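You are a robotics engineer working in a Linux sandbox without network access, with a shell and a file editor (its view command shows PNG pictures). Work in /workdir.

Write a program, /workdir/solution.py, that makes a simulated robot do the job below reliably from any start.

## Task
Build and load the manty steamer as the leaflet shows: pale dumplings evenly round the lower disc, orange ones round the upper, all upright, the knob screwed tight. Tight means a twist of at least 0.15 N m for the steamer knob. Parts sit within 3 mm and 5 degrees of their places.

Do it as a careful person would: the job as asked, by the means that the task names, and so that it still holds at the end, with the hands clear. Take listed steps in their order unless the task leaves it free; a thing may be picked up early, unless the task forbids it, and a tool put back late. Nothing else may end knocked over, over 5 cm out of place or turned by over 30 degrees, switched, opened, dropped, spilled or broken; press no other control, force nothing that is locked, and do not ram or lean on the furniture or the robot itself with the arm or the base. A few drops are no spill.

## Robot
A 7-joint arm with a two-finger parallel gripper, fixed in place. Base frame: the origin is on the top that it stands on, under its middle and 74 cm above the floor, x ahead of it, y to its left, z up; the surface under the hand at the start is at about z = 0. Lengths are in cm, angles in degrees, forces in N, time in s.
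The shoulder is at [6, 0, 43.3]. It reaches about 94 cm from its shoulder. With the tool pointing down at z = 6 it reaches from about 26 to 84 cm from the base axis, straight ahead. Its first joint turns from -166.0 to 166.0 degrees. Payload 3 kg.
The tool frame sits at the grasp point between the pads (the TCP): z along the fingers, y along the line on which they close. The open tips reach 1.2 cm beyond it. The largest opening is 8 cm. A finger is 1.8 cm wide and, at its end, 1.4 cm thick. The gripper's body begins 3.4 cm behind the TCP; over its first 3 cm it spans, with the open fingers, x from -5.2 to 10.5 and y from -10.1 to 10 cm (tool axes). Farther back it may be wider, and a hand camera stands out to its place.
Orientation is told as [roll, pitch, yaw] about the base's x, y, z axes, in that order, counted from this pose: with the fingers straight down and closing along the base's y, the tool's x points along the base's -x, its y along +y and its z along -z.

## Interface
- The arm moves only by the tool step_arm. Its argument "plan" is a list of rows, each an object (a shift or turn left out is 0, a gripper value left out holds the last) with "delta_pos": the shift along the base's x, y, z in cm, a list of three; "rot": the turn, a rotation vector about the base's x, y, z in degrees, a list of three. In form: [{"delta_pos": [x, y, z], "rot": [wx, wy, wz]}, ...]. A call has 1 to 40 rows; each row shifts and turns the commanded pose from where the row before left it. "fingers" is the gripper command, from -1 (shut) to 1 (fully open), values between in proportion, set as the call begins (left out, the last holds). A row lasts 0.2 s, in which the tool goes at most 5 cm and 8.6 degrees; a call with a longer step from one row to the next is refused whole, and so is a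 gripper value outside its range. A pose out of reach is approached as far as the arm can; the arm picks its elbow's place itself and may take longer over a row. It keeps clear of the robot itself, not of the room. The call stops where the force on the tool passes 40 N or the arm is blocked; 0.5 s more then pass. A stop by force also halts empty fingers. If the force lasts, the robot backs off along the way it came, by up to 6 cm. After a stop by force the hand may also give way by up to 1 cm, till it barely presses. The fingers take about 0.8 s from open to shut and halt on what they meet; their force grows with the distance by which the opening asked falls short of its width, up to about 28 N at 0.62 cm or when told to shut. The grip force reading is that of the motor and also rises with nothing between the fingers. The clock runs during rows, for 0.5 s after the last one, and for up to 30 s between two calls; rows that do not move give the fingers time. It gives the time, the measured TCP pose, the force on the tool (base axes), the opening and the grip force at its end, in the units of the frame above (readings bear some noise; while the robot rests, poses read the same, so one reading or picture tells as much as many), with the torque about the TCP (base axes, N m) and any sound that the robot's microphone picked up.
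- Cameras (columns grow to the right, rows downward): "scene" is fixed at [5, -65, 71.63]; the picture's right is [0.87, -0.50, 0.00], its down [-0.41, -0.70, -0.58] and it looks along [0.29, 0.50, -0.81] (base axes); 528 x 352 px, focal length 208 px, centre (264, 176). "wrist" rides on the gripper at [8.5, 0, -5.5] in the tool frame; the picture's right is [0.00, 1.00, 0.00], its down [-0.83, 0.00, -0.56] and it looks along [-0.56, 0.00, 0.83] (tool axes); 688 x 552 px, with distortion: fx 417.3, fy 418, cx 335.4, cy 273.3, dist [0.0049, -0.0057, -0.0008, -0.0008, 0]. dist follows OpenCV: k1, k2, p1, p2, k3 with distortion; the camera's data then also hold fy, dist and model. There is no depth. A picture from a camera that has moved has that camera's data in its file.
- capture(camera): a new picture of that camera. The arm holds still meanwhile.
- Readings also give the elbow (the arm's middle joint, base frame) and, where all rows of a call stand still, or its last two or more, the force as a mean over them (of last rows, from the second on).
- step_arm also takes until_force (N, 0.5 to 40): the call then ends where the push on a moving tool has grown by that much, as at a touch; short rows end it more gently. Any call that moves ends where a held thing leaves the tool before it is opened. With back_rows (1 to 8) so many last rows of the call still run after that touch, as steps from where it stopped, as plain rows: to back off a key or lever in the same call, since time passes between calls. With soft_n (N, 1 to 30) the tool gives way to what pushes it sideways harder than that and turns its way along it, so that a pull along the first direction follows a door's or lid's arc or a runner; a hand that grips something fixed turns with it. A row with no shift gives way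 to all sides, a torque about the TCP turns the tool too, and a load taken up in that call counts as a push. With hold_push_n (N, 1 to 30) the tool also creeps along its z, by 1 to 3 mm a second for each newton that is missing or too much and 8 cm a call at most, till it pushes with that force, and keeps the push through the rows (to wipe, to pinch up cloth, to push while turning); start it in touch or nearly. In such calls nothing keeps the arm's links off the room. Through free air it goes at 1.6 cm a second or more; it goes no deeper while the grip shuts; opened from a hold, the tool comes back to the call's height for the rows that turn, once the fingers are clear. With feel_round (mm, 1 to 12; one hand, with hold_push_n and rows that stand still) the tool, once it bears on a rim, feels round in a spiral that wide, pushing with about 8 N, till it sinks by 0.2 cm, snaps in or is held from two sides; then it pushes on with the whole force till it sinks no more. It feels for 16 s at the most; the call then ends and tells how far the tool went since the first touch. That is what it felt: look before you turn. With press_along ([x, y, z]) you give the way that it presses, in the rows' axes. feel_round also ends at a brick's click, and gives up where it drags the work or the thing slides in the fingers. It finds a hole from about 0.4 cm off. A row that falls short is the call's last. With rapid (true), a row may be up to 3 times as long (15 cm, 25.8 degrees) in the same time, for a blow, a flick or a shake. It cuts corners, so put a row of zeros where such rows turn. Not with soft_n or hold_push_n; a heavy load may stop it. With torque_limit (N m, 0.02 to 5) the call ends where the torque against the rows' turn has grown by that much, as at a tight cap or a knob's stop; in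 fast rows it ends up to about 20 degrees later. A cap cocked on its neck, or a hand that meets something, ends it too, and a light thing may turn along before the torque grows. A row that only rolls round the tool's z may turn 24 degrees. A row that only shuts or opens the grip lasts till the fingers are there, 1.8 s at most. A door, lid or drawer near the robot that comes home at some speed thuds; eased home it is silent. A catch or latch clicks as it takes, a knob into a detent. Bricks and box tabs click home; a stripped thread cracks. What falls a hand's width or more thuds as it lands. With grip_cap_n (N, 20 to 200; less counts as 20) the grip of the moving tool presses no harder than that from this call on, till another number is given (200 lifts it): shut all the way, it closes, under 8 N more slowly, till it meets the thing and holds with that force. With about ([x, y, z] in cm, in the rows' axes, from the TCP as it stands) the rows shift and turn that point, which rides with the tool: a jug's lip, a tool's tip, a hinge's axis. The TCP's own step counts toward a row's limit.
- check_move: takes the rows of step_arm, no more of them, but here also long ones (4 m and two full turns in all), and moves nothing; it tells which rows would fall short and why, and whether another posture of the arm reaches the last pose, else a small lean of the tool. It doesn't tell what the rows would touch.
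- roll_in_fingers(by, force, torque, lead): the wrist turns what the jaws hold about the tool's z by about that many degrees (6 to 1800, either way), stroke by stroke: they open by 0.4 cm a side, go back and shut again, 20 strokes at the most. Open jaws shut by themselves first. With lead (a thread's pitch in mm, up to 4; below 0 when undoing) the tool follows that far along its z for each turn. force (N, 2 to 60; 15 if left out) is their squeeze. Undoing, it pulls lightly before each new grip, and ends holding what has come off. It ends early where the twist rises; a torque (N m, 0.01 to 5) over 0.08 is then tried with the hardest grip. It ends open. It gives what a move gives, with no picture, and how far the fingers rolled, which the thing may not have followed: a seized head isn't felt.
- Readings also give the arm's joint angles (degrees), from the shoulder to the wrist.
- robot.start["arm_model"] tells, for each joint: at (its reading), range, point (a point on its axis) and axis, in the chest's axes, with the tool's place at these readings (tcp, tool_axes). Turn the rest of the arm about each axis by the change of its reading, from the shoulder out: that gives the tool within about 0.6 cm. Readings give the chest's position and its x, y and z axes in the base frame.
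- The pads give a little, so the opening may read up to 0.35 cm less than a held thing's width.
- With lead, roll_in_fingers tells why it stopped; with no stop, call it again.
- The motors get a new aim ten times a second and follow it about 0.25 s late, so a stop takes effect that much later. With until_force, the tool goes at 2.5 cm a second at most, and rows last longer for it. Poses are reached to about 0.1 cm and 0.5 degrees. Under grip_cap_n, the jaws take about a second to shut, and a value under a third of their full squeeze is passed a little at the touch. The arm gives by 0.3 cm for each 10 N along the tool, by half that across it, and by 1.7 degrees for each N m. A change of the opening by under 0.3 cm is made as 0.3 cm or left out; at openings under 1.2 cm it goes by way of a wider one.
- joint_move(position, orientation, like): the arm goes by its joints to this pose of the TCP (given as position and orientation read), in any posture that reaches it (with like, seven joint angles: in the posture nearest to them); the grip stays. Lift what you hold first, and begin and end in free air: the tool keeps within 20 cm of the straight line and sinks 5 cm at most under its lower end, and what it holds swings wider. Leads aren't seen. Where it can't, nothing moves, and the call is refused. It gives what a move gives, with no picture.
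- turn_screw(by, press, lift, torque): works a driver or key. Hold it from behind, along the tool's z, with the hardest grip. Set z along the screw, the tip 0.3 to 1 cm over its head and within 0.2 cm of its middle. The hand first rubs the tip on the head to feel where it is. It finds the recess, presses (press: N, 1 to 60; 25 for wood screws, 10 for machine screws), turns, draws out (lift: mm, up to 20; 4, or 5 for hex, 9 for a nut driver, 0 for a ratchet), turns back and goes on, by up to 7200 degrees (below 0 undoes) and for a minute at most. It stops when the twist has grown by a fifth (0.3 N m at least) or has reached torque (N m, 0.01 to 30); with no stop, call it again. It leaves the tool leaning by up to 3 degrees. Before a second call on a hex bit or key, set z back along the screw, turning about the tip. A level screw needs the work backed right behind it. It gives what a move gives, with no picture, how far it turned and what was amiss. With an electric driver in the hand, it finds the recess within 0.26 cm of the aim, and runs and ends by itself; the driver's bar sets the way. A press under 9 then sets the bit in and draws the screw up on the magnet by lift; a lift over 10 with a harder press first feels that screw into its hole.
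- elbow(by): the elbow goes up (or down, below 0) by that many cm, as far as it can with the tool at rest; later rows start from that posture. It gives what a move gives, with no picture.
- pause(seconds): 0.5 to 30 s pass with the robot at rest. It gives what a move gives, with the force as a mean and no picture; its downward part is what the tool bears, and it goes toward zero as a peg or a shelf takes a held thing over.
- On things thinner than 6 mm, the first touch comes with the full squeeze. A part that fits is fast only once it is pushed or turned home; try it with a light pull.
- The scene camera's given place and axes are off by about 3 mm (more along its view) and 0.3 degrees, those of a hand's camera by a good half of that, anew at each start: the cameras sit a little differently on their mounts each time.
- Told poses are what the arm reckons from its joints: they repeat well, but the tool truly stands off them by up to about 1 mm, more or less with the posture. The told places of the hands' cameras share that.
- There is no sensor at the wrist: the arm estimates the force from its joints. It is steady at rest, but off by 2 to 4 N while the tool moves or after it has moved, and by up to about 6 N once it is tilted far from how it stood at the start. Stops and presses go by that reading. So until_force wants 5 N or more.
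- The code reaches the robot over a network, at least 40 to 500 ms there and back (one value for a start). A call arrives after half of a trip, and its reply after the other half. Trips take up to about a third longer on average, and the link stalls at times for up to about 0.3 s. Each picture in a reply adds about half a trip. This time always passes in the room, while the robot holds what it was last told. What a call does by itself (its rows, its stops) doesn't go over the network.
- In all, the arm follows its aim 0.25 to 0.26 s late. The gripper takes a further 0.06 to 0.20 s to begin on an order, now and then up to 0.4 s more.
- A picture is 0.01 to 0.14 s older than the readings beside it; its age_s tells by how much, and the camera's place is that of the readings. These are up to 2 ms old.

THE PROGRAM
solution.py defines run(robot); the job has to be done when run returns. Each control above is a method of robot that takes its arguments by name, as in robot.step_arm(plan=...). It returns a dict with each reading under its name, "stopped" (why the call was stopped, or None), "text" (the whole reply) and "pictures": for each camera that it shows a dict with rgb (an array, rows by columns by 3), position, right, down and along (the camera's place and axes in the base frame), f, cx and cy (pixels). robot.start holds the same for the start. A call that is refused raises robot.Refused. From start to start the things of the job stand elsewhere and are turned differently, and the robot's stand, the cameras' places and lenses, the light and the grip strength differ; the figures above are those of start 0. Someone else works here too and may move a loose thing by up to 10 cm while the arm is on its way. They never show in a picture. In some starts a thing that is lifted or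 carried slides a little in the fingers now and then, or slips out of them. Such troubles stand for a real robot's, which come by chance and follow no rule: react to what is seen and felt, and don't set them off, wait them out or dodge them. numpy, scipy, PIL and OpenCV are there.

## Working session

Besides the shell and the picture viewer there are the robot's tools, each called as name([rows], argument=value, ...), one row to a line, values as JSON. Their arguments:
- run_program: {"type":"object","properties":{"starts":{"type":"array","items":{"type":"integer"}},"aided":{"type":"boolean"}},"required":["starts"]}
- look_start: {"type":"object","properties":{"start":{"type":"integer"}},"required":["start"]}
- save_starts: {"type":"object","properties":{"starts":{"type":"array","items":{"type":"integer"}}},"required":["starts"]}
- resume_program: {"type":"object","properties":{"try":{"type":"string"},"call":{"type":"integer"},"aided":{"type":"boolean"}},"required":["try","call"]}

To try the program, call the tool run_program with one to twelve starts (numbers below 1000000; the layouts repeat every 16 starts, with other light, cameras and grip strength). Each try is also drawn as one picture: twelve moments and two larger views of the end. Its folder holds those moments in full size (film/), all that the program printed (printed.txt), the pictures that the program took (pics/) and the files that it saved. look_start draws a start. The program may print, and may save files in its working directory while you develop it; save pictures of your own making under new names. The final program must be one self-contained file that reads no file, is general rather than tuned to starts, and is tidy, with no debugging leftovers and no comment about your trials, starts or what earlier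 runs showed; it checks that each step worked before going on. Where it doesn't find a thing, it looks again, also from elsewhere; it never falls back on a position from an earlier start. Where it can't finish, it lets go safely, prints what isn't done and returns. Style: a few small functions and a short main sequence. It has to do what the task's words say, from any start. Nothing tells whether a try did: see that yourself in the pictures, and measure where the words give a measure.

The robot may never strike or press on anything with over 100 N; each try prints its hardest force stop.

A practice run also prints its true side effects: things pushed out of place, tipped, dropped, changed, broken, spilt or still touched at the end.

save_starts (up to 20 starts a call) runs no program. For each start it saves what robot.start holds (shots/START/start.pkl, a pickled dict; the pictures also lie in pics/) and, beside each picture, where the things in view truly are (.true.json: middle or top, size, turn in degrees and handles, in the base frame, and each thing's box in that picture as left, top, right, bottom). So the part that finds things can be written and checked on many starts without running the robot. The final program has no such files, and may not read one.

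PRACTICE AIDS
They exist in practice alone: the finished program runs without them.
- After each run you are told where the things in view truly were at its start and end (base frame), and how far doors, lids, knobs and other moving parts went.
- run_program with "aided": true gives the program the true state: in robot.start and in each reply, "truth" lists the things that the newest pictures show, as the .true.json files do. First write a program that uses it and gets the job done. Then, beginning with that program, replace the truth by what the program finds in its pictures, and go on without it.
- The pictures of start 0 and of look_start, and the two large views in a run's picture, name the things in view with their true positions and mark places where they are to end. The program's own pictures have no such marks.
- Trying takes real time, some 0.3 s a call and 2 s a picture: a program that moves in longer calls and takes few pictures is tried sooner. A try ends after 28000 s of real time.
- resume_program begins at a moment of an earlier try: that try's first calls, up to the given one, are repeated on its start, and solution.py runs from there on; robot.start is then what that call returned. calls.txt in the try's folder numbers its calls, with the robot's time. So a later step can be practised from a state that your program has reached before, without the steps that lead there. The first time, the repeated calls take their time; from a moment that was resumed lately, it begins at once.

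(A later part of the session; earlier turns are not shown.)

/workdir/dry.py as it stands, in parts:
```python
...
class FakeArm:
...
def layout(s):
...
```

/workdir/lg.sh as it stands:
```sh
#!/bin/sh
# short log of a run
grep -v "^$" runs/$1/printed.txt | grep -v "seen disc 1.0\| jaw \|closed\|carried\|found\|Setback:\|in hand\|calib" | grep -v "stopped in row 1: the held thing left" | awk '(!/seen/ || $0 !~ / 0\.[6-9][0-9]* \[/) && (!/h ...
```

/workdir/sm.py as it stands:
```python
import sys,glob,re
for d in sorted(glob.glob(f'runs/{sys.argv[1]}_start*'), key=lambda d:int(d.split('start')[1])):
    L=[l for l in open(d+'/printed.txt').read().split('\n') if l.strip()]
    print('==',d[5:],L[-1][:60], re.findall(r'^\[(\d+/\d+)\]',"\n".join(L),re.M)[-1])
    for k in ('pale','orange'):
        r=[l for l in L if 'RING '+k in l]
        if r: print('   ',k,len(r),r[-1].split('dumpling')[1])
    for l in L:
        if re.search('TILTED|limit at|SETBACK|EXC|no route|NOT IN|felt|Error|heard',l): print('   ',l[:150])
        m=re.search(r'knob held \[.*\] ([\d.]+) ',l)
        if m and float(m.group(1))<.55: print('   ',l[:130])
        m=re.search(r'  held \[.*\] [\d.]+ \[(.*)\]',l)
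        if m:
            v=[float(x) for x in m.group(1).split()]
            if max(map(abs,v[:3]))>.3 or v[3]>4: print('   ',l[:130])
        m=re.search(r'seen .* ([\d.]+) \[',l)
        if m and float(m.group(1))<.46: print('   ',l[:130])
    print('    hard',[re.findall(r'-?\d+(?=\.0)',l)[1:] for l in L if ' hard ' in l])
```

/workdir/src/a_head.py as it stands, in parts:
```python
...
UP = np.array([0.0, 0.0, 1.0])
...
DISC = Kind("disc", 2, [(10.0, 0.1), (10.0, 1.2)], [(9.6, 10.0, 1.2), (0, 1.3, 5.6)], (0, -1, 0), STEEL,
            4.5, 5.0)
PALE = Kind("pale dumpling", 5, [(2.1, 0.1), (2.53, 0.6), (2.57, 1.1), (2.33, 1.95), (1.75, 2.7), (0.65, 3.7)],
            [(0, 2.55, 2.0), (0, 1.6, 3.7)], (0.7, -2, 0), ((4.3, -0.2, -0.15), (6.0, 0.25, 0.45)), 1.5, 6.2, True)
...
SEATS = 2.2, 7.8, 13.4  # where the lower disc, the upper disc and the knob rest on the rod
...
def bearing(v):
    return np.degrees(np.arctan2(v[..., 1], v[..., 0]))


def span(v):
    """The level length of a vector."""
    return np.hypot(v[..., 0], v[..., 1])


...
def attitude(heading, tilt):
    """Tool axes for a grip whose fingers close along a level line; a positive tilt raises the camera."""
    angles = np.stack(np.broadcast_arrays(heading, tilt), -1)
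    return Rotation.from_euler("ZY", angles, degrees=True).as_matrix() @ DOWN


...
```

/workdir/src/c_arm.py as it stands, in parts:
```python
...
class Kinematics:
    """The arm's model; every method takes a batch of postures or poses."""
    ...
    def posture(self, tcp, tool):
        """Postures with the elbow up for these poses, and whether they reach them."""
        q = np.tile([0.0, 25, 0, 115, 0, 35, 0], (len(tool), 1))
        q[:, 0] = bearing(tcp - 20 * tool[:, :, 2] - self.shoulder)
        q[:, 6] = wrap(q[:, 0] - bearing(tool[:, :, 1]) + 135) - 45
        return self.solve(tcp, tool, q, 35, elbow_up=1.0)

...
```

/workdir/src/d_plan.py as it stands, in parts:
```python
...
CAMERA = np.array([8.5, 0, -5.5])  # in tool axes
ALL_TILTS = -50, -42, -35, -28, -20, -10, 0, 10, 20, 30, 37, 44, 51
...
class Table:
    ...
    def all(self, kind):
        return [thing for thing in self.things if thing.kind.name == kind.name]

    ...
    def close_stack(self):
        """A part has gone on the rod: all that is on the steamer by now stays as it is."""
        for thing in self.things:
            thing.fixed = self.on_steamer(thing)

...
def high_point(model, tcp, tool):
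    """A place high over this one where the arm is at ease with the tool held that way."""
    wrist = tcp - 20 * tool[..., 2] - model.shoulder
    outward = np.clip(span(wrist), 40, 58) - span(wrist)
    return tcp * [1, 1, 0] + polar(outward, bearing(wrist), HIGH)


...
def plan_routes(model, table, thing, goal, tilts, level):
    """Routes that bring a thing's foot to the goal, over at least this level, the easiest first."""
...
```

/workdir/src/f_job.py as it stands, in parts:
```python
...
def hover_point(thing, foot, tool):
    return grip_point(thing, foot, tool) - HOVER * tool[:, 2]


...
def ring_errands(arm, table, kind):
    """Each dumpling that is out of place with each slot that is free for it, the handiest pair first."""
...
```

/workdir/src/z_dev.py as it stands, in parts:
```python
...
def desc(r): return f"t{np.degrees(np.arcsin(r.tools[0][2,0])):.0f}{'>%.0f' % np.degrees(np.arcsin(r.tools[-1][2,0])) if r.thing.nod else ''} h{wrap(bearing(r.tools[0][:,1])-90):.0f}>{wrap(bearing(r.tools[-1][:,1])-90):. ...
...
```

run_program(starts=[12,1,3,36,37,38,40,41,43,44,46,47], aided=true)

```text
start 12: the program ran to its end; ended at 1433 s after 834 calls; force stops 0; side effects: none; picture: runs/047_start12/film.png
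truly, at the start (base frame, cm): steamer stand middle [55.4, -17.5, 7.4], turned -39.0 degrees; steamer disc middle [41.1, 3.4, 2.8], turned -50.0 degrees; meat dumpling middle [22.2, -14.7, 3.1], turned -70.0 degrees; meat dumpling middle [24.9, -22.9, 3.1], turned -20.0 degrees; meat dumpling middle [28.1, -31.0, 3.1], turned 30.0 degrees; meat dumpling middle [30.4, -16.4, 3.1], turned 80.0 degrees; meat dumpling middle [33.2, -24.6, 3.1], turned 130.0 degrees; steamer disc middle [76.6, -31.8, 2.8], turned -44.0 degrees; pumpkin dumpling middle [52.7, -47.8, 2.8], turned -34.0 degrees; pumpkin dumpling middle [59.7, -52.8, 2.8], turned 16.0 degrees; pumpkin dumpling middle [67.1, -57.4, 2.8], turned 66.0 degrees; pumpkin dumpling middle [60.2, -44.3, 2.8], turned 116.0 degrees; pumpkin dumpling middle [67.4, -49.3, 2.8], turned 166.0 degrees; steamer knob middle [50.5, -34.3, 1.9], turned -29.0 degrees; meat dumpling board middle [28.3, -21.7, 0.6], turned -70.0 degrees
truly, at the end (base frame, cm): steamer disc middle [55.4, -17.5, 5.0], turned -85.0 degrees; meat dumpling middle [54.7, -23.6, 4.4], turned -40.0 degrees; steamer disc middle [55.4, -17.6, 10.6], turned -18.0 degrees; pumpkin dumpling middle [61.1, -20.2, 9.7], turned -40.0 degrees; pumpkin dumpling middle [54.8, -23.8, 9.7], turned 71.0 degrees; pumpkin dumpling middle [49.5, -18.8, 9.7], turned 119.0 degrees; pumpkin dumpling middle [59.6, -13.0, 9.7], turned 141.0 degrees; pumpkin dumpling middle [52.2, -12.1, 9.7], turned -169.0 degrees; steamer knob middle [55.4, -17.6, 15.2], turned -52.0 degrees; steamer leaflet middle [69.3, 7.9, 13.3], turned -48.0 degrees; meat dumpling board middle [28.3, -21.7, 0.6], turned -70.0 degrees

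start 1: the program ran to its end; ended at 1657 s after 835 calls; force stops 0; side effects: none; picture: runs/047_start1/film.png
truly, at the start (base frame, cm): steamer stand middle [55.0, -16.1, 7.4], turned -41.0 degrees; steamer disc middle [39.9, 3.8, 2.8], turned -38.0 degrees; meat dumpling middle [17.4, -14.9, 3.1], turned -38.0 degrees; meat dumpling middle [24.1, -20.3, 3.1], turned 12.0 degrees; meat dumpling middle [31.2, -25.4, 3.1], turned 62.0 degrees; meat dumpling middle [25.2, -11.9, 3.1], turned 112.0 degrees; meat dumpling middle [32.0, -17.4, 3.1], turned 162.0 degrees; steamer disc middle [80.9, -32.0, 2.8], turned -44.0 degrees; pumpkin dumpling middle [57.4, -41.3, 2.8], turned -72.0 degrees; pumpkin dumpling middle [59.9, -49.6, 2.8], turned -22.0 degrees; pumpkin dumpling middle [62.9, -57.7, 2.8], turned 28.0 degrees; pumpkin dumpling middle [65.5, -43.2, 2.8], turned 78.0 degrees; pumpkin dumpling middle [68.1, -51.5, 2.8], turned 128.0 degrees; steamer knob middle [48.7, -31.7, 1.9], turned -42.0 degrees; meat dumpling board middle [26.3, -17.5, 0.6], turned -38.0 degrees; pumpkin dumpling board middle [63.3, -48.5, 0.6], turned -72.0 degrees
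truly, at the end (base frame, cm): steamer disc middle [55.0, -16.1, 5.0], turned -79.0 degrees; meat dumpling middle [53.8, -22.1, 4.4], turned 49.0 degrees; meat dumpling middle [48.8, -16.9, 4.4], turned 32.0 degrees; steamer disc middle [55.0, -16.1, 10.6], turned -8.0 degrees; pumpkin dumpling middle [60.4, -19.2, 9.7], turned -60.0 degrees; pumpkin dumpling middle [53.8, -22.2, 9.7], turned 43.0 degrees; pumpkin dumpling middle [52.3, -10.5, 9.7], turned 55.0 degrees; pumpkin dumpling middle [59.5, -11.8, 9.7], turned 67.0 degrees; pumpkin dumpling middle [48.8, -16.8, 9.7], turned -144.0 degrees; steamer knob middle [55.0, -16.1, 15.2], turned -74.0 degrees; steamer leaflet middle [72.9, 7.9, 13.3], turned -49.0 degrees; meat dumpling board middle [26.3, -17.5, 0.6], turned -38.0 degrees

start 3: the program ran to its end; ended at 1662 s after 938 calls; force stops 0; side effects: none; picture: runs/047_start3/film.png
truly, at the start (base frame, cm): steamer stand middle [53.9, 24.1, 7.4], turned -28.0 degrees; steamer disc middle [22.9, 33.1, 2.8], turned -2.0 degrees; meat dumpling middle [18.6, 9.1, 3.1], turned -9.0 degrees; meat dumpling middle [27.0, 7.6, 3.1], turned 41.0 degrees; meat dumpling middle [35.7, 6.6, 3.1], turned 91.0 degrees; meat dumpling middle [23.9, 15.5, 3.1], turned 141.0 degrees; meat dumpling middle [32.5, 14.1, 3.1], turned -169.0 degrees; steamer disc middle [81.9, 35.5, 2.8], turned 14.0 degrees; pumpkin dumpling middle [71.1, 9.3, 2.8], turned -16.0 degrees; pumpkin dumpling middle [79.3, 6.8, 2.8], turned 34.0 degrees; pumpkin dumpling middle [87.7, 4.7, 2.8], turned 84.0 degrees; pumpkin dumpling middle [77.1, 15.0, 2.8], turned 134.0 degrees; pumpkin dumpling middle [85.5, 12.5, 2.8], turned -176.0 degrees; steamer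 knob middle [58.1, 8.3, 1.9], turned -9.0 degrees; meat dumpling board middle [27.6, 11.2, 0.6], turned -9.0 degrees; pumpkin dumpling board middle [80.3, 10.3, 0.6], turned -16.0 degrees
truly, at the end (base frame, cm): steamer disc middle [54.0, 24.1, 5.0], turned -52.0 degrees; steamer disc middle [53.9, 24.1, 10.6], turned -42.0 degrees; pumpkin dumpling middle [59.7, 26.4, 9.7], turned -5.0 degrees; pumpkin dumpling middle [53.5, 30.2, 9.7], turned 97.0 degrees; pumpkin dumpling middle [47.9, 25.6, 9.7], turned 58.0 degrees; pumpkin dumpling middle [57.9, 19.4, 9.7], turned 137.0 degrees; pumpkin dumpling middle [50.7, 18.9, 9.7], turned -90.0 degrees; steamer knob middle [53.9, 24.1, 15.2], turned -34.0 degrees; steamer leaflet middle [44.7, 56.9, 13.3], turned 6.0 degrees; meat dumpling board middle [27.6, 11.2, 0.6], turned -9.0 degrees; pumpkin dumpling board middle [80.3, 10.3, 0.6], turned -16.0 degrees

start 36: the program ran to its end; ended at 1367 s after 781 calls; force stops 0; side effects: none; picture: runs/047_start36/film.png
truly, at the start (base frame, cm): steamer stand middle [48.1, 21.7, 7.4], turned -2.0 degrees; steamer disc middle [26.6, 35.2, 2.8], turned 7.0 degrees; meat dumpling middle [23.0, -0.2, 3.1], turned -5.0 degrees; meat dumpling middle [31.5, -1.1, 3.1], turned 45.0 degrees; meat dumpling middle [40.2, -1.5, 3.1], turned 95.0 degrees; meat dumpling middle [27.8, 6.6, 3.1], turned 145.0 degrees; meat dumpling middle [36.5, 5.7, 3.1], turned -165.0 degrees; steamer disc middle [78.9, 36.9, 2.8], turned -4.0 degrees; pumpkin dumpling middle [68.8, 9.6, 2.8], turned -16.0 degrees; pumpkin dumpling middle [77.0, 7.0, 2.8], turned 34.0 degrees; pumpkin dumpling middle [85.4, 4.8, 2.8], turned 84.0 degrees; pumpkin dumpling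 middle [74.9, 15.2, 2.8], turned 134.0 degrees; pumpkin dumpling middle [83.3, 12.7, 2.8], turned -176.0 degrees; steamer knob middle [54.0, 6.1, 1.9], turned -30.0 degrees; meat dumpling board middle [31.8, 2.5, 0.6], turned -5.0 degrees; steamer leaflet middle [52.8, 59.1, 13.3], turned 0.0 degrees
truly, at the end (base frame, cm): steamer disc middle [48.0, 21.8, 5.0], turned -41.0 degrees; meat dumpling middle [51.4, 16.7, 4.4], turned 90.0 degrees; meat dumpling middle [44.3, 16.9, 4.4], turned 79.0 degrees; steamer disc middle [47.9, 21.8, 10.6], turned 38.0 degrees; pumpkin dumpling middle [53.9, 23.5, 9.7], turned -12.0 degrees; pumpkin dumpling middle [48.1, 28.0, 9.7], turned 120.0 degrees; pumpkin dumpling middle [42.0, 23.8, 9.7], turned 103.0 degrees; pumpkin dumpling middle [51.4, 16.6, 9.7], turned 123.0 degrees; pumpkin dumpling middle [44.3, 16.8, 9.7], turned 156.0 degrees; steamer knob middle [47.9, 21.7, 15.2], turned -55.0 degrees; meat dumpling board middle [31.8, 2.5, 0.6], turned -5.0 degrees; steamer leaflet middle [52.8, 59.1, 13.3], turned 0.0 degrees; pumpkin dumpling board middle [78.0, 10.4, 0.6], turned -16.0 degrees

start 37: the program ran to its end; ended at 1845 s after 932 calls; force stops 0; side effects: none; picture: runs/047_start37/film.png
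truly, at the start (base frame, cm): steamer stand middle [55.7, -17.4, 7.4], turned -31.0 degrees; steamer disc middle [41.1, 9.3, 2.8], turned -55.0 degrees; meat dumpling middle [19.3, -6.8, 3.1], turned -45.0 degrees; meat dumpling middle [25.3, -13.0, 3.1], turned 5.0 degrees; meat dumpling middle [31.7, -18.9, 3.1], turned 55.0 degrees; meat dumpling middle [27.4, -4.8, 3.1], turned 105.0 degrees; meat dumpling middle [33.5, -10.9, 3.1], turned 155.0 degrees; steamer disc middle [80.7, -29.1, 2.8], turned -52.0 degrees; pumpkin dumpling middle [56.9, -44.3, 2.8], turned -56.0 degrees; pumpkin dumpling middle [61.6, -51.5, 2.8], turned -6.0 degrees; pumpkin dumpling middle [66.7, -58.5, 2.8], turned 44.0 degrees; pumpkin dumpling middle [65.2, -43.8, 2.8], turned 94.0 degrees; pumpkin dumpling middle [70.0, -51.1, 2.8], turned 144.0 degrees; steamer knob middle [41.8, -29.1, 1.9], turned -73.0 degrees; steamer leaflet middle [78.6, 5.1, 13.3], turned -45.0 degrees; meat dumpling board middle [27.8, -10.4, 0.6], turned -45.0 degrees
truly, at the end (base frame, cm): steamer disc middle [55.6, -17.2, 5.0], turned -106.0 degrees; meat dumpling middle [54.7, -23.3, 4.4], turned -24.0 degrees; meat dumpling middle [49.5, -18.3, 4.4], turned -48.0 degrees; steamer disc middle [55.5, -17.2, 10.6], turned -20.0 degrees; pumpkin dumpling middle [61.1, -19.8, 9.7], turned -50.0 degrees; pumpkin dumpling middle [54.6, -23.3, 9.7], turned 56.0 degrees; pumpkin dumpling middle [49.5, -18.3, 9.7], turned 98.0 degrees; pumpkin dumpling middle [59.6, -12.7, 9.7], turned 95.0 degrees; pumpkin dumpling middle [52.5, -11.8, 9.7], turned 161.0 degrees; steamer knob middle [55.5, -17.2, 15.2], turned -91.0 degrees; steamer leaflet middle [78.6, 5.1, 13.3], turned -45.0 degrees; meat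 dumpling board middle [27.8, -10.4, 0.6], turned -45.0 degrees

start 38: the program ran to its end; ended at 1897 s after 1048 calls; force stops 0; side effects: none; picture: runs/047_start38/film.png
truly, at the start (base frame, cm): steamer stand middle [56.6, -18.9, 7.4], turned -59.0 degrees; steamer disc middle [38.9, 0.0, 2.8], turned -74.0 degrees; meat dumpling middle [20.2, -18.1, 3.1], turned -49.0 degrees; meat dumpling middle [25.6, -24.8, 3.1], turned 1.0 degrees; meat dumpling middle [31.5, -31.2, 3.1], turned 51.0 degrees; meat dumpling middle [28.4, -16.8, 3.1], turned 101.0 degrees; meat dumpling middle [34.0, -23.4, 3.1], turned 151.0 degrees; steamer disc middle [81.2, -32.5, 2.8], turned -49.0 degrees; pumpkin dumpling middle [57.2, -42.8, 2.8], turned -59.0 degrees; pumpkin dumpling middle [61.5, -50.2, 2.8], turned -9.0 degrees; pumpkin dumpling middle [66.3, -57.5, 2.8], turned 41.0 degrees; pumpkin dumpling middle [65.5, -42.8, 2.8], turned 91.0 degrees; pumpkin dumpling middle [69.9, -50.2, 2.8], turned 141.0 degrees; steamer knob middle [47.9, -36.2, 1.9], turned -64.0 degrees; meat dumpling board middle [28.4, -22.4, 0.6], turned -49.0 degrees
truly, at the end (base frame, cm): steamer disc middle [56.7, -18.8, 5.0], turned -106.0 degrees; meat dumpling middle [56.2, -25.0, 4.4], turned -18.0 degrees; meat dumpling middle [50.7, -20.3, 4.4], turned -12.0 degrees; steamer disc middle [56.7, -18.9, 10.6], turned 2.0 degrees; pumpkin dumpling middle [62.3, -21.4, 9.7], turned -45.0 degrees; pumpkin dumpling middle [60.8, -14.3, 9.7], turned 48.0 degrees; pumpkin dumpling middle [53.6, -13.6, 9.7], turned 31.0 degrees; pumpkin dumpling middle [56.1, -25.0, 9.7], turned 89.0 degrees; pumpkin dumpling middle [50.7, -20.2, 9.7], turned -155.0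 degrees; steamer knob middle [56.7, -18.9, 15.2], turned -78.0 degrees; steamer leaflet middle [76.7, 2.8, 13.3], turned -45.0 degrees; meat dumpling board middle [28.4, -22.4, 0.6], turned -49.0 degrees; pumpkin dumpling board middle [64.6, -48.4, 0.6], turned -59.0 degrees

start 40: the program ran to its end; ended at 1464 s after 869 calls; force stops 0; side effects: none; picture: runs/047_start40/film.png
truly, at the start (base frame, cm): steamer stand middle [52.6, -17.3, 7.4], turned -34.0 degrees; steamer disc middle [38.9, 4.7, 2.8], turned -65.0 degrees; meat dumpling middle [17.9, -16.3, 3.1], turned -46.0 degrees; meat dumpling middle [23.7, -22.6, 3.1], turned 4.0 degrees; meat dumpling middle [29.9, -28.7, 3.1], turned 54.0 degrees; meat dumpling middle [26.0, -14.5, 3.1], turned 104.0 degrees; meat dumpling middle [31.9, -20.8, 3.1], turned 154.0 degrees; steamer disc middle [81.6, -35.6, 2.8], turned -78.0 degrees; pumpkin dumpling middle [53.2, -44.7, 2.8], turned -53.0 degrees; pumpkin dumpling middle [58.2, -51.8, 2.8], turned -3.0 degrees; pumpkin dumpling middle [63.6, -58.6, 2.8], turned 47.0 degrees; pumpkin dumpling middle [61.5, -43.9, 2.8], turned 97.0 degrees; pumpkin dumpling middle [66.6, -51.0, 2.8], turned 147.0 degrees; steamer knob middle [39.3, -33.5, 1.9], turned -75.0 degrees; meat dumpling board middle [26.3, -20.1, 0.6], turned -46.0 degrees
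truly, at the end (base frame, cm): steamer disc middle [52.3, -16.9, 5.0], turned -114.0 degrees; meat dumpling middle [50.8, -22.9, 4.4], turned -46.0 degrees; steamer disc middle [52.2, -16.9, 10.6], turned -29.0 degrees; pumpkin dumpling middle [57.6, -20.1, 9.7], turned -57.0 degrees; pumpkin dumpling middle [50.8, -22.8, 9.7], turned 53.0 degrees; pumpkin dumpling middle [50.0, -11.2, 9.7], turned 20.0 degrees; pumpkin dumpling middle [56.8, -12.9, 9.7], turned -147.0 degrees; pumpkin dumpling middle [46.1, -17.3, 9.7], turned -142.0 degrees; steamer knob middle [52.3, -16.9, 15.2], turned -99.0 degrees; steamer leaflet middle [78.2, 4.5, 13.3], turned -47.0 degrees; meat dumpling board middle [26.3, -20.1, 0.6], turned -46.0 degrees

start 41: the program ran to its end; ended at 1918 s after 978 calls; force stops 0; side effects: none; picture: runs/047_start41/film.png
truly, at the start (base frame, cm): steamer stand middle [52.7, 25.6, 7.4], turned 15.0 degrees; steamer disc middle [26.8, 36.7, 2.8], turned 4.0 degrees; meat dumpling middle [18.5, 11.0, 3.1], turned 4.0 degrees; meat dumpling middle [27.1, 11.5, 3.1], turned 54.0 degrees; meat dumpling middle [35.7, 12.4, 3.1], turned 104.0 degrees; meat dumpling middle [22.2, 18.4, 3.1], turned 154.0 degrees; meat dumpling middle [30.9, 19.0, 3.1], turned -156.0 degrees; steamer disc middle [81.2, 36.9, 2.8], turned 7.0 degrees; pumpkin dumpling middle [70.3, 10.0, 2.8], turned -28.0 degrees; pumpkin dumpling middle [77.9, 5.8, 2.8], turned 22.0 degrees; pumpkin dumpling middle [85.7, 2.1, 2.8], turned 72.0 degrees; pumpkin dumpling middle [77.4, 14.3, 2.8], turned 122.0 degrees; pumpkin dumpling middle [85.1, 10.2, 2.8], turned 172.0 degrees; steamer knob middle [60.6, 6.8, 1.9], turned -29.0 degrees; steamer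 leaflet middle [52.0, 59.2, 13.3], turned 0.0 degrees; meat dumpling board middle [26.8, 15.1, 0.6], turned 4.0 degrees
truly, at the end (base frame, cm): steamer disc middle [52.6, 25.6, 5.0], turned -43.0 degrees; meat dumpling middle [49.4, 20.3, 4.4], turned 1.0 degrees; meat dumpling middle [56.6, 21.0, 4.4], turned 66.0 degrees; steamer disc middle [52.6, 25.6, 10.6], turned 52.0 degrees; pumpkin dumpling middle [58.3, 28.0, 9.7], turned -12.0 degrees; pumpkin dumpling middle [52.1, 31.6, 9.7], turned 84.0 degrees; pumpkin dumpling middle [46.6, 26.9, 9.7], turned 97.0 degrees; pumpkin dumpling middle [56.6, 21.0, 9.7], turned 124.0 degrees; pumpkin dumpling middle [49.4, 20.3, 9.7], turned -156.0 degrees; steamer knob middle [52.6, 25.5, 15.2], turned -48.0 degrees; steamer leaflet middle [52.0, 59.2, 13.3], turned 0.0 degrees; meat dumpling board middle [26.8, 15.1, 0.6], turned 4.0 degrees; pumpkin dumpling board middle [79.5, 9.0, 0.6], turned -28.0 degrees

start 43: the program ran to its end; ended at 1807 s after 1013 calls; force stops 0; side effects: none; picture: runs/047_start43/film.png
truly, at the start (base frame, cm): steamer stand middle [54.7, -17.1, 7.4], turned -34.0 degrees; steamer disc middle [37.5, 1.6, 2.8], turned -68.0 degrees; meat dumpling middle [18.4, -18.7, 3.1], turned -57.0 degrees; meat dumpling middle [22.9, -26.0, 3.1], turned -7.0 degrees; meat dumpling middle [27.9, -33.1, 3.1], turned 43.0 degrees; meat dumpling middle [26.7, -18.4, 3.1], turned 93.0 degrees; meat dumpling middle [31.3, -25.8, 3.1], turned 143.0 degrees; steamer disc middle [78.7, -27.2, 2.8], turned -36.0 degrees; pumpkin dumpling middle [57.7, -40.3, 2.8], turned -51.0 degrees; pumpkin dumpling middle [62.9, -47.2, 2.8], turned -1.0 degrees; pumpkin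 dumpling middle [68.6, -53.8, 2.8], turned 49.0 degrees; pumpkin dumpling middle [66.0, -39.3, 2.8], turned 99.0 degrees; pumpkin dumpling middle [71.3, -46.1, 2.8], turned 149.0 degrees; steamer knob middle [41.8, -36.8, 1.9], turned -78.0 degrees; meat dumpling board middle [25.9, -24.0, 0.6], turned -57.0 degrees; steamer leaflet middle [78.6, 5.1, 13.3], turned -45.0 degrees
truly, at the end (base frame, cm): steamer disc middle [54.8, -17.1, 5.0], turned -116.0 degrees; meat dumpling middle [52.9, -22.9, 4.4], turned -40.0 degrees; steamer disc middle [54.8, -17.1, 10.6], turned -25.0 degrees; pumpkin dumpling middle [59.9, -20.8, 9.7], turned -61.0 degrees; pumpkin dumpling middle [52.8, -22.9, 9.7], turned 41.0 degrees; pumpkin dumpling middle [48.7, -16.9, 9.7], turned 91.0 degrees; pumpkin dumpling middle [59.9, -13.5, 9.7], turned -175.0 degrees; pumpkin dumpling middle [53.1, -11.1, 9.7], turned 138.0 degrees; steamer knob middle [54.8, -17.1, 15.2], turned -104.0 degrees; steamer leaflet middle [78.6, 5.1, 13.3], turned -45.0 degrees; meat dumpling board middle [25.9, -24.0, 0.6], turned -57.0 degrees; pumpkin dumpling board middle [65.7, -44.9, 0.6], turned -51.0 degrees

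start 44: the program ran to its end; ended at 1735 s after 957 calls; force stops 0; side effects: none; picture: runs/047_start44/film.png
truly, at the start (base frame, cm): steamer stand middle [55.4, -17.5, 7.4], turned -39.0 degrees; steamer disc middle [41.1, 3.4, 2.8], turned -50.0 degrees; meat dumpling middle [22.2, -14.7, 3.1], turned -70.0 degrees; meat dumpling middle [24.9, -22.9, 3.1], turned -20.0 degrees; meat dumpling middle [28.1, -31.0, 3.1], turned 30.0 degrees; meat dumpling middle [30.3, -16.4, 3.1], turned 80.0 degrees; meat dumpling middle [33.2, -24.6, 3.1], turned 130.0 degrees; steamer disc middle [76.6, -31.8, 2.8], turned -44.0 degrees; pumpkin dumpling middle [52.7, -47.8, 2.8], turned -34.0 degrees; pumpkin dumpling middle [59.7, -52.8, 2.8], turned 16.0 degrees; pumpkin dumpling middle [67.0, -57.4, 2.8], turned 66.0 degrees; pumpkin dumpling middle [60.2, -44.3, 2.8], turned 116.0 degrees; pumpkin dumpling middle [67.4, -49.3, 2.8], turned 166.0 degrees; steamer knob middle [50.5, -34.3, 1.9], turned -29.0 degrees; steamer leaflet middle [69.3, 7.9, 13.3], turned -48.0 degrees; meat dumpling board middle [28.3, -21.7, 0.6], turned -70.0 degrees
truly, at the end (base frame, cm): steamer disc middle [55.6, -17.5, 5.0], turned -86.0 degrees; meat dumpling middle [54.7, -23.5, 4.4], turned -49.0 degrees; steamer disc middle [55.6, -17.5, 10.6], turned -21.0 degrees; pumpkin dumpling middle [61.2, -20.4, 9.7], turned -41.0 degrees; pumpkin dumpling middle [60.0, -13.1, 9.7], turned 46.0 degrees; pumpkin dumpling middle [49.6, -18.5, 9.7], turned 119.0 degrees; pumpkin dumpling middle [54.6, -23.5, 9.7], turned -148.0 degrees; pumpkin dumpling middle [52.8, -12.0, 9.7], turned -171.0 degrees; steamer knob middle [55.6, -17.5, 15.2], turned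 -55.0 degrees; steamer leaflet middle [69.3, 7.9, 13.3], turned -48.0 degrees; meat dumpling board middle [28.3, -21.7, 0.6], turned -70.0 degrees

start 46: the program ran to its end; ended at 1239 s after 584 calls; force stops 0; side effects: none; picture: runs/047_start46/film.png
truly, at the start (base frame, cm): steamer stand middle [51.0, 25.1, 7.4], turned -18.0 degrees; steamer disc middle [21.5, 33.5, 2.8], turned -18.0 degrees; meat dumpling middle [16.6, 8.2, 3.1], turned -5.0 degrees; meat dumpling middle [25.1, 7.3, 3.1], turned 45.0 degrees; meat dumpling middle [33.8, 6.9, 3.1], turned 95.0 degrees; meat dumpling middle [21.4, 14.9, 3.1], turned 145.0 degrees; meat dumpling middle [30.1, 14.1, 3.1], turned -165.0 degrees; steamer disc middle [80.2, 34.6, 2.8], turned -5.0 degrees; pumpkin dumpling middle [72.3, 6.8, 2.8], turned 12.0 degrees; pumpkin dumpling middle [80.8, 8.3, 2.8], turned 62.0 degrees; pumpkin dumpling middle [89.2, 10.3, 2.8], turned 112.0 degrees; pumpkin dumpling middle [75.1, 14.6, 2.8], turned 162.0 degrees; pumpkin dumpling middle [83.6, 16.2, 2.8], turned -148.0 degrees; steamer knob middle [60.9, 8.6, 1.9], turned -15.0 degrees; steamer leaflet middle [52.6, 58.3, 13.3], turned 2.0 degrees; meat dumpling board middle [25.4, 10.9, 0.6], turned -5.0 degrees
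truly, at the end (base frame, cm): steamer stand middle [50.9, 25.1, 7.4], turned -18.0 degrees; steamer disc middle [50.8, 25.1, 5.0], turned -69.0 degrees; meat dumpling middle [16.6, 8.2, 3.1], turned -5.0 degrees; meat dumpling middle [25.1, 7.3, 3.1], turned 45.0 degrees; meat dumpling middle [48.3, 19.5, 4.4], turned 6.0 degrees; meat dumpling middle [21.4, 14.9, 3.1], turned 145.0 degrees; meat dumpling middle [30.1, 14.1, 3.1], turned -165.0 degrees; steamer disc middle [80.2, 34.6, 2.8], turned -5.0 degrees; pumpkin dumpling middle [72.3, 6.8, 2.8], turned 12.0 degrees; pumpkin dumpling middle [80.8, 8.3, 2.8], turned 62.0 degrees; pumpkin dumpling middle [89.2, 10.3, 2.8], turned 112.0 degrees; pumpkin dumpling middle [75.1, 14.6, 2.8], turned 162.0 degrees; pumpkin dumpling middle [83.6, 16.2, 2.8], turned -148.0 degrees; steamer knob middle [60.9, 8.6, 1.9], turned -15.0 degrees; meat dumpling board middle [25.4, 10.9, 0.6], turned -5.0 degrees; steamer leaflet middle [52.6, 58.3, 13.3], turned 2.0 degrees

start 47: the program ran to its end; ended at 1437 s after 796 calls; force stops 0; side effects: none; picture: runs/047_start47/film.png
truly, at the start (base frame, cm): steamer stand middle [50.6, 24.7, 7.4], turned 1.0 degrees; steamer disc middle [28.3, 27.5, 2.8], turned 6.0 degrees; meat dumpling middle [25.9, 1.8, 3.1], turned 1.0 degrees; meat dumpling middle [34.5, 1.8, 3.1], turned 51.0 degrees; meat dumpling middle [43.2, 2.2, 3.1], turned 101.0 degrees; meat dumpling middle [30.1, 9.0, 3.1], turned 151.0 degrees; meat dumpling middle [38.8, 9.0, 3.1], turned -159.0 degrees; steamer disc middle [72.4, 35.9, 2.8], turned -13.0 degrees; pumpkin dumpling middle [69.8, 8.5, 2.8], turned -7.0 degrees; pumpkin dumpling middle [78.3, 7.2, 2.8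], turned 43.0 degrees; pumpkin dumpling middle [86.9, 6.5, 2.8], turned 93.0 degrees; pumpkin dumpling middle [74.9, 15.0, 2.8], turned 143.0 degrees; pumpkin dumpling middle [83.5, 13.8, 2.8], turned -167.0 degrees; steamer knob middle [51.8, 5.1, 1.9], turned 30.0 degrees; meat dumpling board middle [34.5, 5.4, 0.6], turned 1.0 degrees
truly, at the end (base frame, cm): steamer disc middle [50.5, 24.6, 5.0], turned -30.0 degrees; meat dumpling middle [44.4, 26.0, 4.4], turned -126.0 degrees; steamer disc middle [50.5, 24.7, 10.6], turned 5.0 degrees; pumpkin dumpling middle [56.3, 27.1, 9.7], turned 4.0 degrees; pumpkin dumpling middle [54.5, 20.1, 9.7], turned 114.0 degrees; pumpkin dumpling middle [47.3, 19.4, 9.7], turned 102.0 degrees; pumpkin dumpling middle [49.9, 30.8, 9.7], turned -95.0 degrees; pumpkin dumpling middle [44.4, 26.0, 9.7], turned -141.0 degrees; steamer knob middle [50.5, 24.6, 15.2], turned 13.0 degrees; meat dumpling board middle [34.5, 5.4, 0.6], turned 1.0 degrees; steamer leaflet middle [52.0, 59.2, 13.3], turned 0.0 degrees; pumpkin dumpling board middle [78.7, 10.8, 0.6], turned -7.0 degrees
```

```bash
cd /workdir; python sm.py 047 | cut -c1-130; ./lg.sh 047_start46 170 | tail -50
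```

```text
== 047_start1 The steamer is built and loaded, and its knob is tight. 831/72
    pale 6  [0.07 0.11 0.07 0.08 0.06] [0.13, 0.1, 0.1, 0.11, 0.03]
    orange 7  [0.09 0.02 0.09 0.14 0.06] [0.04, 0.02, 0.13, 0.1, 0.04]
    hard [['1', '-63'], ['-7', '-73']]
== 047_start3 The steamer is built and loaded, and its knob is tight. 934/78
    pale 7  [0.11 0.07 0.07 0.12 0.02] [0.14, 0.12, 0.12, 0.07, 0.12]
    orange 8  [0.06 0.11 0.05 0.07 0.07] [0.04, 0.07, 0.03, 0.14, 0.02]
    hard [['-38', '-24'], ['-42', '-33']]
== 047_start12 The steamer is built and loaded, and its knob is tight. 830/72
    pale 6  [0.15 0.03 0.06 0.01 0.1 ] [0.22, 0.06, 0.12, 0.11, 0.05]
    orange 7  [0.12 0.07 0.17 0.02 0.07] [0.12, 0.17, 0.15, 0.14, 0.01]
    hard [['-14', '-41'], ['-18', '-52']]
== 047_start36 The steamer is built and loaded, and its knob is tight. 777/69
    pale 6  [0.03 0.05 0.   0.07 0.14] [0.13, 0.16, 0.08, 0.02, 0.12]
    orange 6  [0.01 0.02 0.08 0.13 0.09] [0.08, 0.05, 0.11, 0.18, 0.08]
    hard [['48', '-41'], ['38', '-55']]
== 047_start37 The steamer is built and loaded, and its knob is tight. 928/92
    pale 7  [0.02 0.03 0.06 0.02 0.04] [0.03, 0.04, 0.06, 0.07, 0.06]
    orange 8  [0.09 0.03 0.05 0.16 0.07] [0.06, 0.06, 0.07, 0.14, 0.1]
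    [298/36] SETBACK the fingers began to press
    [463/64]      held [-0.18  0.12  0.  ] 0.533 [  0.06   0.02  -0.42   0.   -38.  ]
    hard [['-16', '-87'], ['-20', '-91']]
== 047_start38 The steamer is built and loaded, and its knob is tight. 1044/110
    pale 9  [0.03 0.01 0.1  0.08 0.04] [0.08, 0.05, 0.08, 0.11, 0.06]
    orange 8  [0.09 0.03 0.05 0.18 0.11] [0.06, 0.08, 0.12, 0.1, 0.07]
    [202/31] SETBACK the fingers began to press
    [419/56]      held [-0.19  0.1   0.  ] 0.336 [ -0.34   0.04  -0.05   0.   -27.  ]
    [595/72] SETBACK the fingers began to press
    hard [['5', '-69'], ['2', '-78']]
== 047_start40 The steamer is built and loaded, and its knob is tight. 865/75
    pale 6  [0.16 0.17 0.12 0.05 0.05] [0.23, 0.16, 0.1, 0.1, 0.16]
    orange 8  [0.16 0.12 0.09 0.16 0.14] [0.23, 0.12, 0.09, 0.1, 0.07]
    hard [['-22', '-90'], ['-29', '-99']]
== 047_start41 The steamer is built and loaded, and its knob is tight. 974/105
    pale 6  [0.06 0.05 0.06 0.12 0.04] [0.19, 0.05, 0.12, 0.1, 0.07]
    orange 9  [0.14 0.14 0.14 0.03 0.13] [0.1, 0.12, 0.12, 0.07, 0.05]
    [63/19]       > step_arm stopped in row 7: the held thing left the tool; the commanded pose is now the measured one ['heard: t
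    [64/19] SETBACK stopped in row 7: the held thing left the tool; the commanded pose is now the measured one
    [441/61] SETBACK the fingers began to press
    hard [['58', '-38'], ['52', '-48']]
== 047_start43 The steamer is built and loaded, and its knob is tight. 1009/129
    pale 7  [0.13 0.14 0.12 0.06 0.04] [0.08, 0.16, 0.11, 0.08, 0.02]
    orange 9  [0.06 0.03 0.12 0.11 0.17] [0.05, 0.05, 0.08, 0.02, 0.09]
    [156/27] SETBACK the pale dumpling didn't come along
    [501/64] SETBACK the fingers began to press
    [556/79] SETBACK the fingers began to press
    [601/94] SETBACK stopped in row 5: the force on the tool changed by as much as was asked; the commanded pose now lies on the r
    hard [['-12', '-88'], ['-24', '-103']]
== 047_start44 The steamer is built and loaded, and its knob is tight. 953/118
    pale 8  [0.1  0.12 0.09 0.07 0.14] [0.02, 0.16, 0.07, 0.14, 0.1]
    orange 7  [0.07 0.11 0.13 0.11 0.06] [0.01, 0.05, 0.16, 0.24, 0.12]
    [149/29]   seen pale dumpling 0.44 [ 33.33 -24.67   1.2 ] err [ 0.13 -0.07  0.  ] [  0. 130.]
    [161/29] SETBACK the fingers began to press
    [204/44]   seen pale dumpling 0.416 [ 33.28 -24.86   1.2 ] err [ 0.18 -0.06  0.  ] [  0. 136.]
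    [416/57] SETBACK stopped in row 5: the held thing left the tool; the commanded pose is now the measured one
    [549/83]   seen orange dumpling 0.259 [ 59.95 -45.02   1.2 ] err [4.05 3.18 0.  ] [  0. 114.]
    [549/83] SETBACK the orange dumpling is not where it was
    hard [['-14', '-44'], ['-21', '-55']]
== 047_start46 Not done: pale dumplings, upper disc, orange dumplings, knob 569/208
    pale 15  [25.49 26.07 18.54 33.11  0.03] [0.09]
    [134/26] SETBACK it found no way there; nothing moved
    [167/40] SETBACK it found no way there; nothing moved
    [200/54] SETBACK it found no way there; nothing moved
    [233/68] SETBACK it found no way there; nothing moved
    [266/82] SETBACK it found no way there; nothing moved
    [299/96] SETBACK it found no way there; nothing moved
    [332/110] SETBACK it found no way there; nothing moved
    [365/124] SETBACK it found no way there; nothing moved
    [398/138] SETBACK it found no way there; nothing moved
    [431/152] SETBACK it found no way there; nothing moved
    [464/166] SETBACK it found no way there; nothing moved
    [501/180] SETBACK it found no way there; nothing moved
    [536/194] SETBACK it found no way there; nothing moved
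    [569/208] SETBACK it found no way there; nothing moved
    hard []
== 047_start47 The steamer is built and loaded, and its knob is tight. 792/70
    pale 6  [0.09 0.12 0.01 0.01 0.06] [0.11, 0.1, 0.06, 0.11, 0.05]
    orange 6  [0.11 0.07 0.13 0.1  0.03] [0.06, 0.05, 0.17, 0.04, 0.06]
    hard [['10', '24'], ['5', '13']]
[42/16] route disc [21.66 33.52  0.  ] [50.64 25.12  2.2 ] t56 h-8>-53 l22 c11 0.0
[68/21]       > step_arm stopped in row 10: the force on the tool changed by as much as was asked; 
[68/21]    down 11.08 F [1.6, 0.8, -0.8] M [-0.11, -0.08, 0.22] w 2.48 g 41.4 [ 15  34  -1 115  53  72  28]
[70/21]    down 0.09 F [1.1, 0.3, 1.2] M [-0.17, -0.01, 0.05] w 2.46 g 42.5 [ 14  49   0 107  55  66  22]
[80/23] RING pale [25.42 18.49 19.05 26.02 33.11] []
[83/23] route pale [34.09  6.76  1.2 ] [48.18 19.58  2.55] t-20 h158>68 l8 c7 0.0
[122/25]      held [ 0.09 -0.04  0.  ] 0.419 [-0.01 -0.09 -0.01  0.    6.  ]
[133/26] RING pale [25.44 18.5   0.04 26.03 33.13] [0.09]
[166/40] RING pale [25.48 18.56 26.09 33.15  0.04] [0.09]
[199/54] RING pale [25.46 18.53 26.05  0.04 33.09] [0.09]
[232/68] RING pale [25.5  18.54 26.09  0.04 33.12] [0.09]
[265/82] RING pale [25.52 26.1  18.59 33.18  0.04] [0.09]
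[298/96] RING pale [25.49 18.56 26.07  0.05 33.12] [0.09]
[331/110] RING pale [25.45 18.51 26.04  0.04 33.08] [0.09]
[364/124] RING pale [25.45 26.04 18.53 33.09  0.04] [0.09]
[397/138] RING pale [25.45 26.03 18.5   0.04 33.09] [0.09]
[430/152] RING pale [25.52 26.1  18.56  0.04 33.16] [0.09]
[463/166] RING pale [25.47 18.53 26.08 33.12  0.05] [0.09]
[496/180] RING pale [25.49 26.08 18.55  0.04 33.13] [0.09]
[499/180] route pale [30.18 14.28  1.2 ] [44.62 25.92  2.55] t-10 h-52>-8 l8 c18 0.0
[535/194] RING pale [25.45 18.51 26.04  0.04 33.08] [0.09]
[568/208] RING pale [25.49 26.07 18.54 33.11  0.03] [0.09]
Not done: pales, upper disc, orange dumplings, knob upright, knob on the rod, knob tight
```

```bash
cd /workdir && grep -v '^$' runs/047_start46/printed.txt | grep -n "^\[13[3-5]\|^\[49[6-9]\|^\[50[0-4]" | cut -c1-200; sed -n 132,137p runs/047_start46/calls.txt; sed -n 497,506p runs/047_start46/calls.txt
cat > t53.py <<'E'
from dry import *
d,T=layout(14); m=Kinematics(d); arm=FakeArm(d)
T.phase=bearing(T.rod-m.shoulder)
disc=min(T.all(DISC),key=lambda t:t.at[0]); disc.at=T.rod+SEATS[0]*UP; T.close_stack()
p=min(T.all(PALE),key=lambda t:span(t.at-[34,6.8,0])); p.at=np.array([48.18,19.58,2.55]); T.phase=bearing(p.at-T.rod)
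log=lambda *a:None
import dry; dry.log=log
stray,err=ring_errands(arm,T,PALE)
for th,g in err[:3]:
    for r in islice(plan_routes(m,T,th,g,ALL_TILTS,6.0),6):
        hp=high_point(m,hover_point(th,th.at,r.tools[0]),r.tools[0])
        print(th.at,g,desc(r),r.posture.round(),hp)
tool = attitude(bearing(T.rod - m.shoulder), 34); tcp=T.rod+18.2*UP-tool@CAMERA*[1,1,0]
print(m.posture(high_point(m,tcp,tool),tool[None]), m.low,m.high)
E
python t53.py; grep -l "no way there" runs/*/printed.txt
```

```text
31:[133/26]   seen disc 1.0 [50.77 25.22  2.2 ] err [-0.03  0.12  0.  ] [  0. -69.]
32:[133/26]   seen pale dumpling 0.778 [48.14 19.59  2.55] err [-0.16  0.09  0.05] [0. 6.]
33:[133/26] RING pale dumpling [25.44 18.5   0.04 26.03 33.13] [0.09]
35:[134/26] SETBACK it found no way there; nothing moved
141:[496/180]   seen disc 1.0 [50.78 25.2   2.21] err [-0.02  0.1   0.01] [  0. -69.]
142:[496/180]   seen pale dumpling 0.774 [48.16 19.57  2.55] err [-0.14  0.07  0.05] [0. 6.]
143:[496/180] RING pale dumpling [25.49 26.08 18.55  0.04 33.13] [0.09]
144:[499/180] route pale dumpling [30.18 14.28  1.2 ] [44.62 25.92  2.55] t-10 h-52>-8 l8 c18 0.0
146:[501/180] SETBACK it found no way there; nothing moved
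132 245.7 s step_arm
133 245.9 s capture
134 249.5 s step_arm
135 251.0 s step_arm
136 251.9 s joint_move
137 253.9 s step_arm
497 1083.7 s step_arm
498 1088.3 s joint_move
499 1088.5 s check_move
500 1090.0 s step_arm
501 1090.9 s step_arm
502 1092.3 s step_arm
503 1093.4 s step_arm
504 1094.3 s step_arm
505 1098.8 s joint_move
506 1100.9 s step_arm
[30.1 14.1  1.2] [44.88 26.08  2.55] t-10 h-52>-15 l8 c19 [ 155.   34. -114.  153.   29.   46.   69.] [38.75 22.94 32.  ]
[30.1 14.1  1.2] [44.88 26.08  2.55] t-10 h-135>-15 l13 c15 [  15.  -17.   17.  153.    3.   54. -196.] [37.3  18.99 32.  ]
[30.1 14.1  1.2] [44.88 26.08  2.55] t-10 h-165>-15 l13 c16 [   8.  -18.   21.  153.   10.   54. -174.] [37.9  17.96 32.  ]
[30.1 14.1  1.2] [44.88 26.08  2.55] t-10 h172>-15 l13 c18 [  -5.  -19.   32.  152.   19.   54. -160.] [38.76 17.44 32.  ]
[30.1 14.1  1.2] [44.88 26.08  2.55] t37 h68>165 l8 c13 [ 48. -10.  -4. 146. -15.  78. -16.] [31.71 17.99 32.  ]
[30.1 14.1  1.2] [44.88 26.08  2.55] t-10 h-60>-15 l8 c19 [ 155.   34. -114.  152.   29.   48.   76.] [38.43 22.62 32.  ]
[21.4 14.9  1.2] [55.38 20.71  2.55] t-28 h-150>142 l8 c12 [  22.  -16.   17.  150.    8.   73. -177.] [29.01 20.38 32.  ]
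[21.4 14.9  1.2] [55.38 20.71  2.55] t-28 h-142>135 l8 c18 [  26.  -16.   16.  150.    6.   73. -180.] [28.44 20.84 32.  ]
[21.4 14.9  1.2] [55.38 20.71  2.55] t-28 h-150>150 l8 c20 [  22.  -16.   17.  150.    8.   73. -177.] [29.01 20.38 32.  ]
[21.4 14.9  1.2] [55.38 20.71  2.55] t-20 h-142>142 l13 c23 [  22.  -17.   20.  151.    8.   65. -181.] [30.25 22.63 32.  ]
[21.4 14.9  1.2] [55.38 20.71  2.55] t-20 h-150>150 l13 c31 [  17.  -18.   23.  151.   11.   65. -178.] [30.78 22.19 32.  ]
[21.4 14.9  1.2] [55.38 20.71  2.55] t37 h38>-37 l8 c26 [ 41. -13.   1. 149.   2.  81.   3.] [26.52 19.03 32.  ]
[25.1  7.3  1.2] [50.04 31.22  2.55] t37 h82>98 l8 c30 [ 56. -13.  -9. 150. -23.  76. -22.] [31.28 17.69 32.  ]
[25.1  7.3  1.2] [50.04 31.22  2.55] t-28 h150>-98 l8 c37 [ -29.  -18.   32.  150.   24.   72. -163.] [37.84  5.98 32.  ]
[25.1  7.3  1.2] [50.04 31.22  2.55] t30 h82>75 l8 c43 [ 63. -15. -20. 151. -24.  71. -24.] [33.09 18.24 32.  ]
[25.1  7.3  1.2] [50.04 31.22  2.55] t44 h-45>98 l18 c13 [-16. -11.   6. 149.  25.  81.  22.] [35.51  2.58 32.  ]
[25.1  7.3  1.2] [50.04 31.22  2.55] t44 h-45>112 l18 c20 [-16. -11.   6. 149.  25.  81.  22.] [35.51  2.58 32.  ]
[25.1  7.3  1.2] [50.04 31.22  2.55] t37 h8>112 l18 c31 [ 14. -13.   2. 149.   5.  80.   5.] [32.7   8.77 32.  ]
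(array([[ 29.16,  14.75,   0.  , 114.12,  -0.  ,  85.13,  -0.  ]]), array([ True])) [-164.  -99. -164.    6. -164.  -33. -209.] [164.  99. 164. 174. 164. 179. 119.]
runs/026_start10/printed.txt
runs/026_start2/printed.txt
runs/047_start46/printed.txt
```

```bash
cd /workdir && g(){ grep -v '^$' runs/047_start$1/printed.txt | awk -F'[][/]' -v a=$2 -v b=$3 '$2>=a && $2<=b' | grep -v "found" | cut -c1-220; echo; }; g 43 128 160; g 43 590 602; g 43 635 665;  g 44 395 460; g 37 440 480
```

```text
[129/26]   seen disc 1.0 [ 54.78 -17.08   2.18] err [-0.02  0.02 -0.02] [  0. -98.]
[129/26]   seen pale dumpling 0.78 [ 48.96 -18.8    2.55] err [-0.04 -0.    0.05] [ 0. -9.]
[129/26] RING pale dumpling [22.29 18.75 26.96  0.14 30.59] [0.16]
[132/26] route pale dumpling [ 31.37 -25.64   1.2 ] [ 51.26 -11.98   2.55] t-10 h-105>-60 l8 c12 0.0
[137/27]   seen pale dumpling 0.498 [ 31.31 -25.76   1.2 ] err [0.01 0.04 0.  ] [  0. 143.]
[149/27]      jaw 5.39 (5.08, 0.2) (5.08, 0.2) (4.84, 0.6) (4.84, 1.0)
[156/27]      holds 0.017 4.84
[156/27] SETBACK the pale dumpling didn't come along

[591/93]   seen disc 1.0 [ 54.76 -17.1    7.79] err [-0.04  0.    5.59] [  0. -98.]
[591/93]   seen orange dumpling 0.884 [ 60.66 -19.03   8.15] err [-0.04  0.07  0.05] [  0. -42.]
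[591/93] RING orange dumpling [25.1  19.44 28.15  0.13 33.48] [0.08]
[594/93] route orange dumpling [ 65.84 -39.17   1.2 ] [ 58.53 -12.17   8.15] t0 h82>52 l12 c15 0.0
[599/94]   seen orange dumpling 0.887 [ 65.89 -39.29   1.2 ] err [-0.01  0.01  0.  ] [ 0. 99.]
[601/94]       > step_arm stopped in row 5: the force on the tool changed by as much as was asked; the commanded pose now lies on the row's line, as far along as the tool got [] 
[601/94] SETBACK stopped in row 5: the force on the tool changed by as much as was asked; the commanded pose now lies on the row's line, as far along as the tool got

[636/108]   seen disc 1.0 [ 54.74 -17.08   7.79] err [-0.06  0.02  5.59] [  0. -98.]
[636/108]   seen orange dumpling 0.891 [ 60.69 -19.     8.15] err [-0.01  0.1   0.05] [  0. -42.]
[636/108] RING orange dumpling [19.04 25.13  0.16 28.21 33.51] [0.08]
[639/108] route orange dumpling [ 61.45 -41.04   1.2 ] [ 58.5  -12.15   8.15] t0 h-52>52 l12 c14 0.0
[644/109]   seen orange dumpling 0.861 [ 61.44 -41.16   1.2 ] err [-0.06 -0.06  0.  ] [ 0. 98.]
[658/109]      jaw 5.33 (5.05, 0.5) (5.05, 0.8) (4.68, 1.2) (4.68, 1.7)
[665/109]      holds 1.883 4.68

[396/55] route disc [ 76.86 -31.78   0.  ] [ 55.57 -17.58   7.8 ] t50 h-135>-105 l22 c7 0.0
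[399/56]   seen disc 1.0 [ 55.67 -17.6    2.24] err [ 0.07 -0.1   0.04] [  0. -79.]
[405/57]   seen disc 1.0 [ 76.68 -31.8    0.06] err [ 0.08 -0.    0.06] [  0. -44.]
[415/57]       > step_arm stopped in row 5: the held thing left the tool; the commanded pose is now the measured one [] [75.35, -33.17, 14.89]
[416/57] SETBACK stopped in row 5: the held thing left the tool; the commanded pose is now the measured one
[426/58]   seen disc 1.0 [ 55.61 -17.58   2.19] err [ 0.01 -0.08 -0.01] [  0. -79.]
[454/71]   seen disc 1.0 [ 55.6  -17.57   2.23] err [-0.   -0.07  0.03] [  0. -79.]
[454/71]   seen pale dumpling 0.833 [ 59.43 -12.57   2.55] err [0.03 0.03 0.05] [  0. 102.]
[454/71]   seen pale dumpling 0.775 [ 52.16 -12.56   2.55] err [-0.04 -0.06  0.05] [   0. -165.]
[454/71]   seen pale dumpling 0.673 [ 49.72 -19.28   2.55] err [ 0.02 -0.08  0.05] [  0. -30.]
[454/71]   seen pale dumpling 0.797 [ 61.39 -19.6    2.55] err [0.09 0.   0.05] [  0. -55.]
[454/71]   seen pale dumpling 0.65 [ 55.51 -23.66   2.55] err [ 0.11 -0.06  0.05] [  0. -42.]
[454/71] RING pale dumpling [0.1  0.12 0.09 0.07 0.14] [0.02, 0.16, 0.07, 0.14, 0.1]
[457/71] route disc [ 75.57 -33.26   0.  ] [ 55.6  -17.57   7.8 ] t50 h-135>-105 l22 c7 0.0
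[460/72]   seen disc 1.0 [ 55.68 -17.61   2.23] err [ 0.08 -0.11  0.03] [  0. -79.]

[445/63]       > step_arm stopped in row 1: the held thing left the tool; the commanded pose is now the measured one [] [56.91, -44.2, 2.83]
[447/63]      jaw 5.29 (5.04, 0.7) (5.04, 0.9) (4.61, 2.6) (4.72, 1.4)
[454/63]      holds 1.7 4.9
[462/63]      holds 2.433 4.93
[463/64]      held [-0.18  0.12  0.  ] 0.533 [  0.06   0.02  -0.42   0.   -38.  ]
[476/65]   seen disc 1.0 [ 55.58 -17.32   7.8 ] err [-0.02 -0.02 -0.  ] [  0. -14.]
[476/65]   seen orange dumpling 0.924 [ 61.56 -19.2    8.15] err [-0.04  0.1   0.05] [  0. -38.]
[476/65] RING orange dumpling [22.39 28.44  0.21 36.57 30.96] [0.15]
[479/65] route orange dumpling [ 61.56 -19.2    8.15] [ 61.43 -19.36   8.15] t30 h-15>-22 l12 c6 0.0
```

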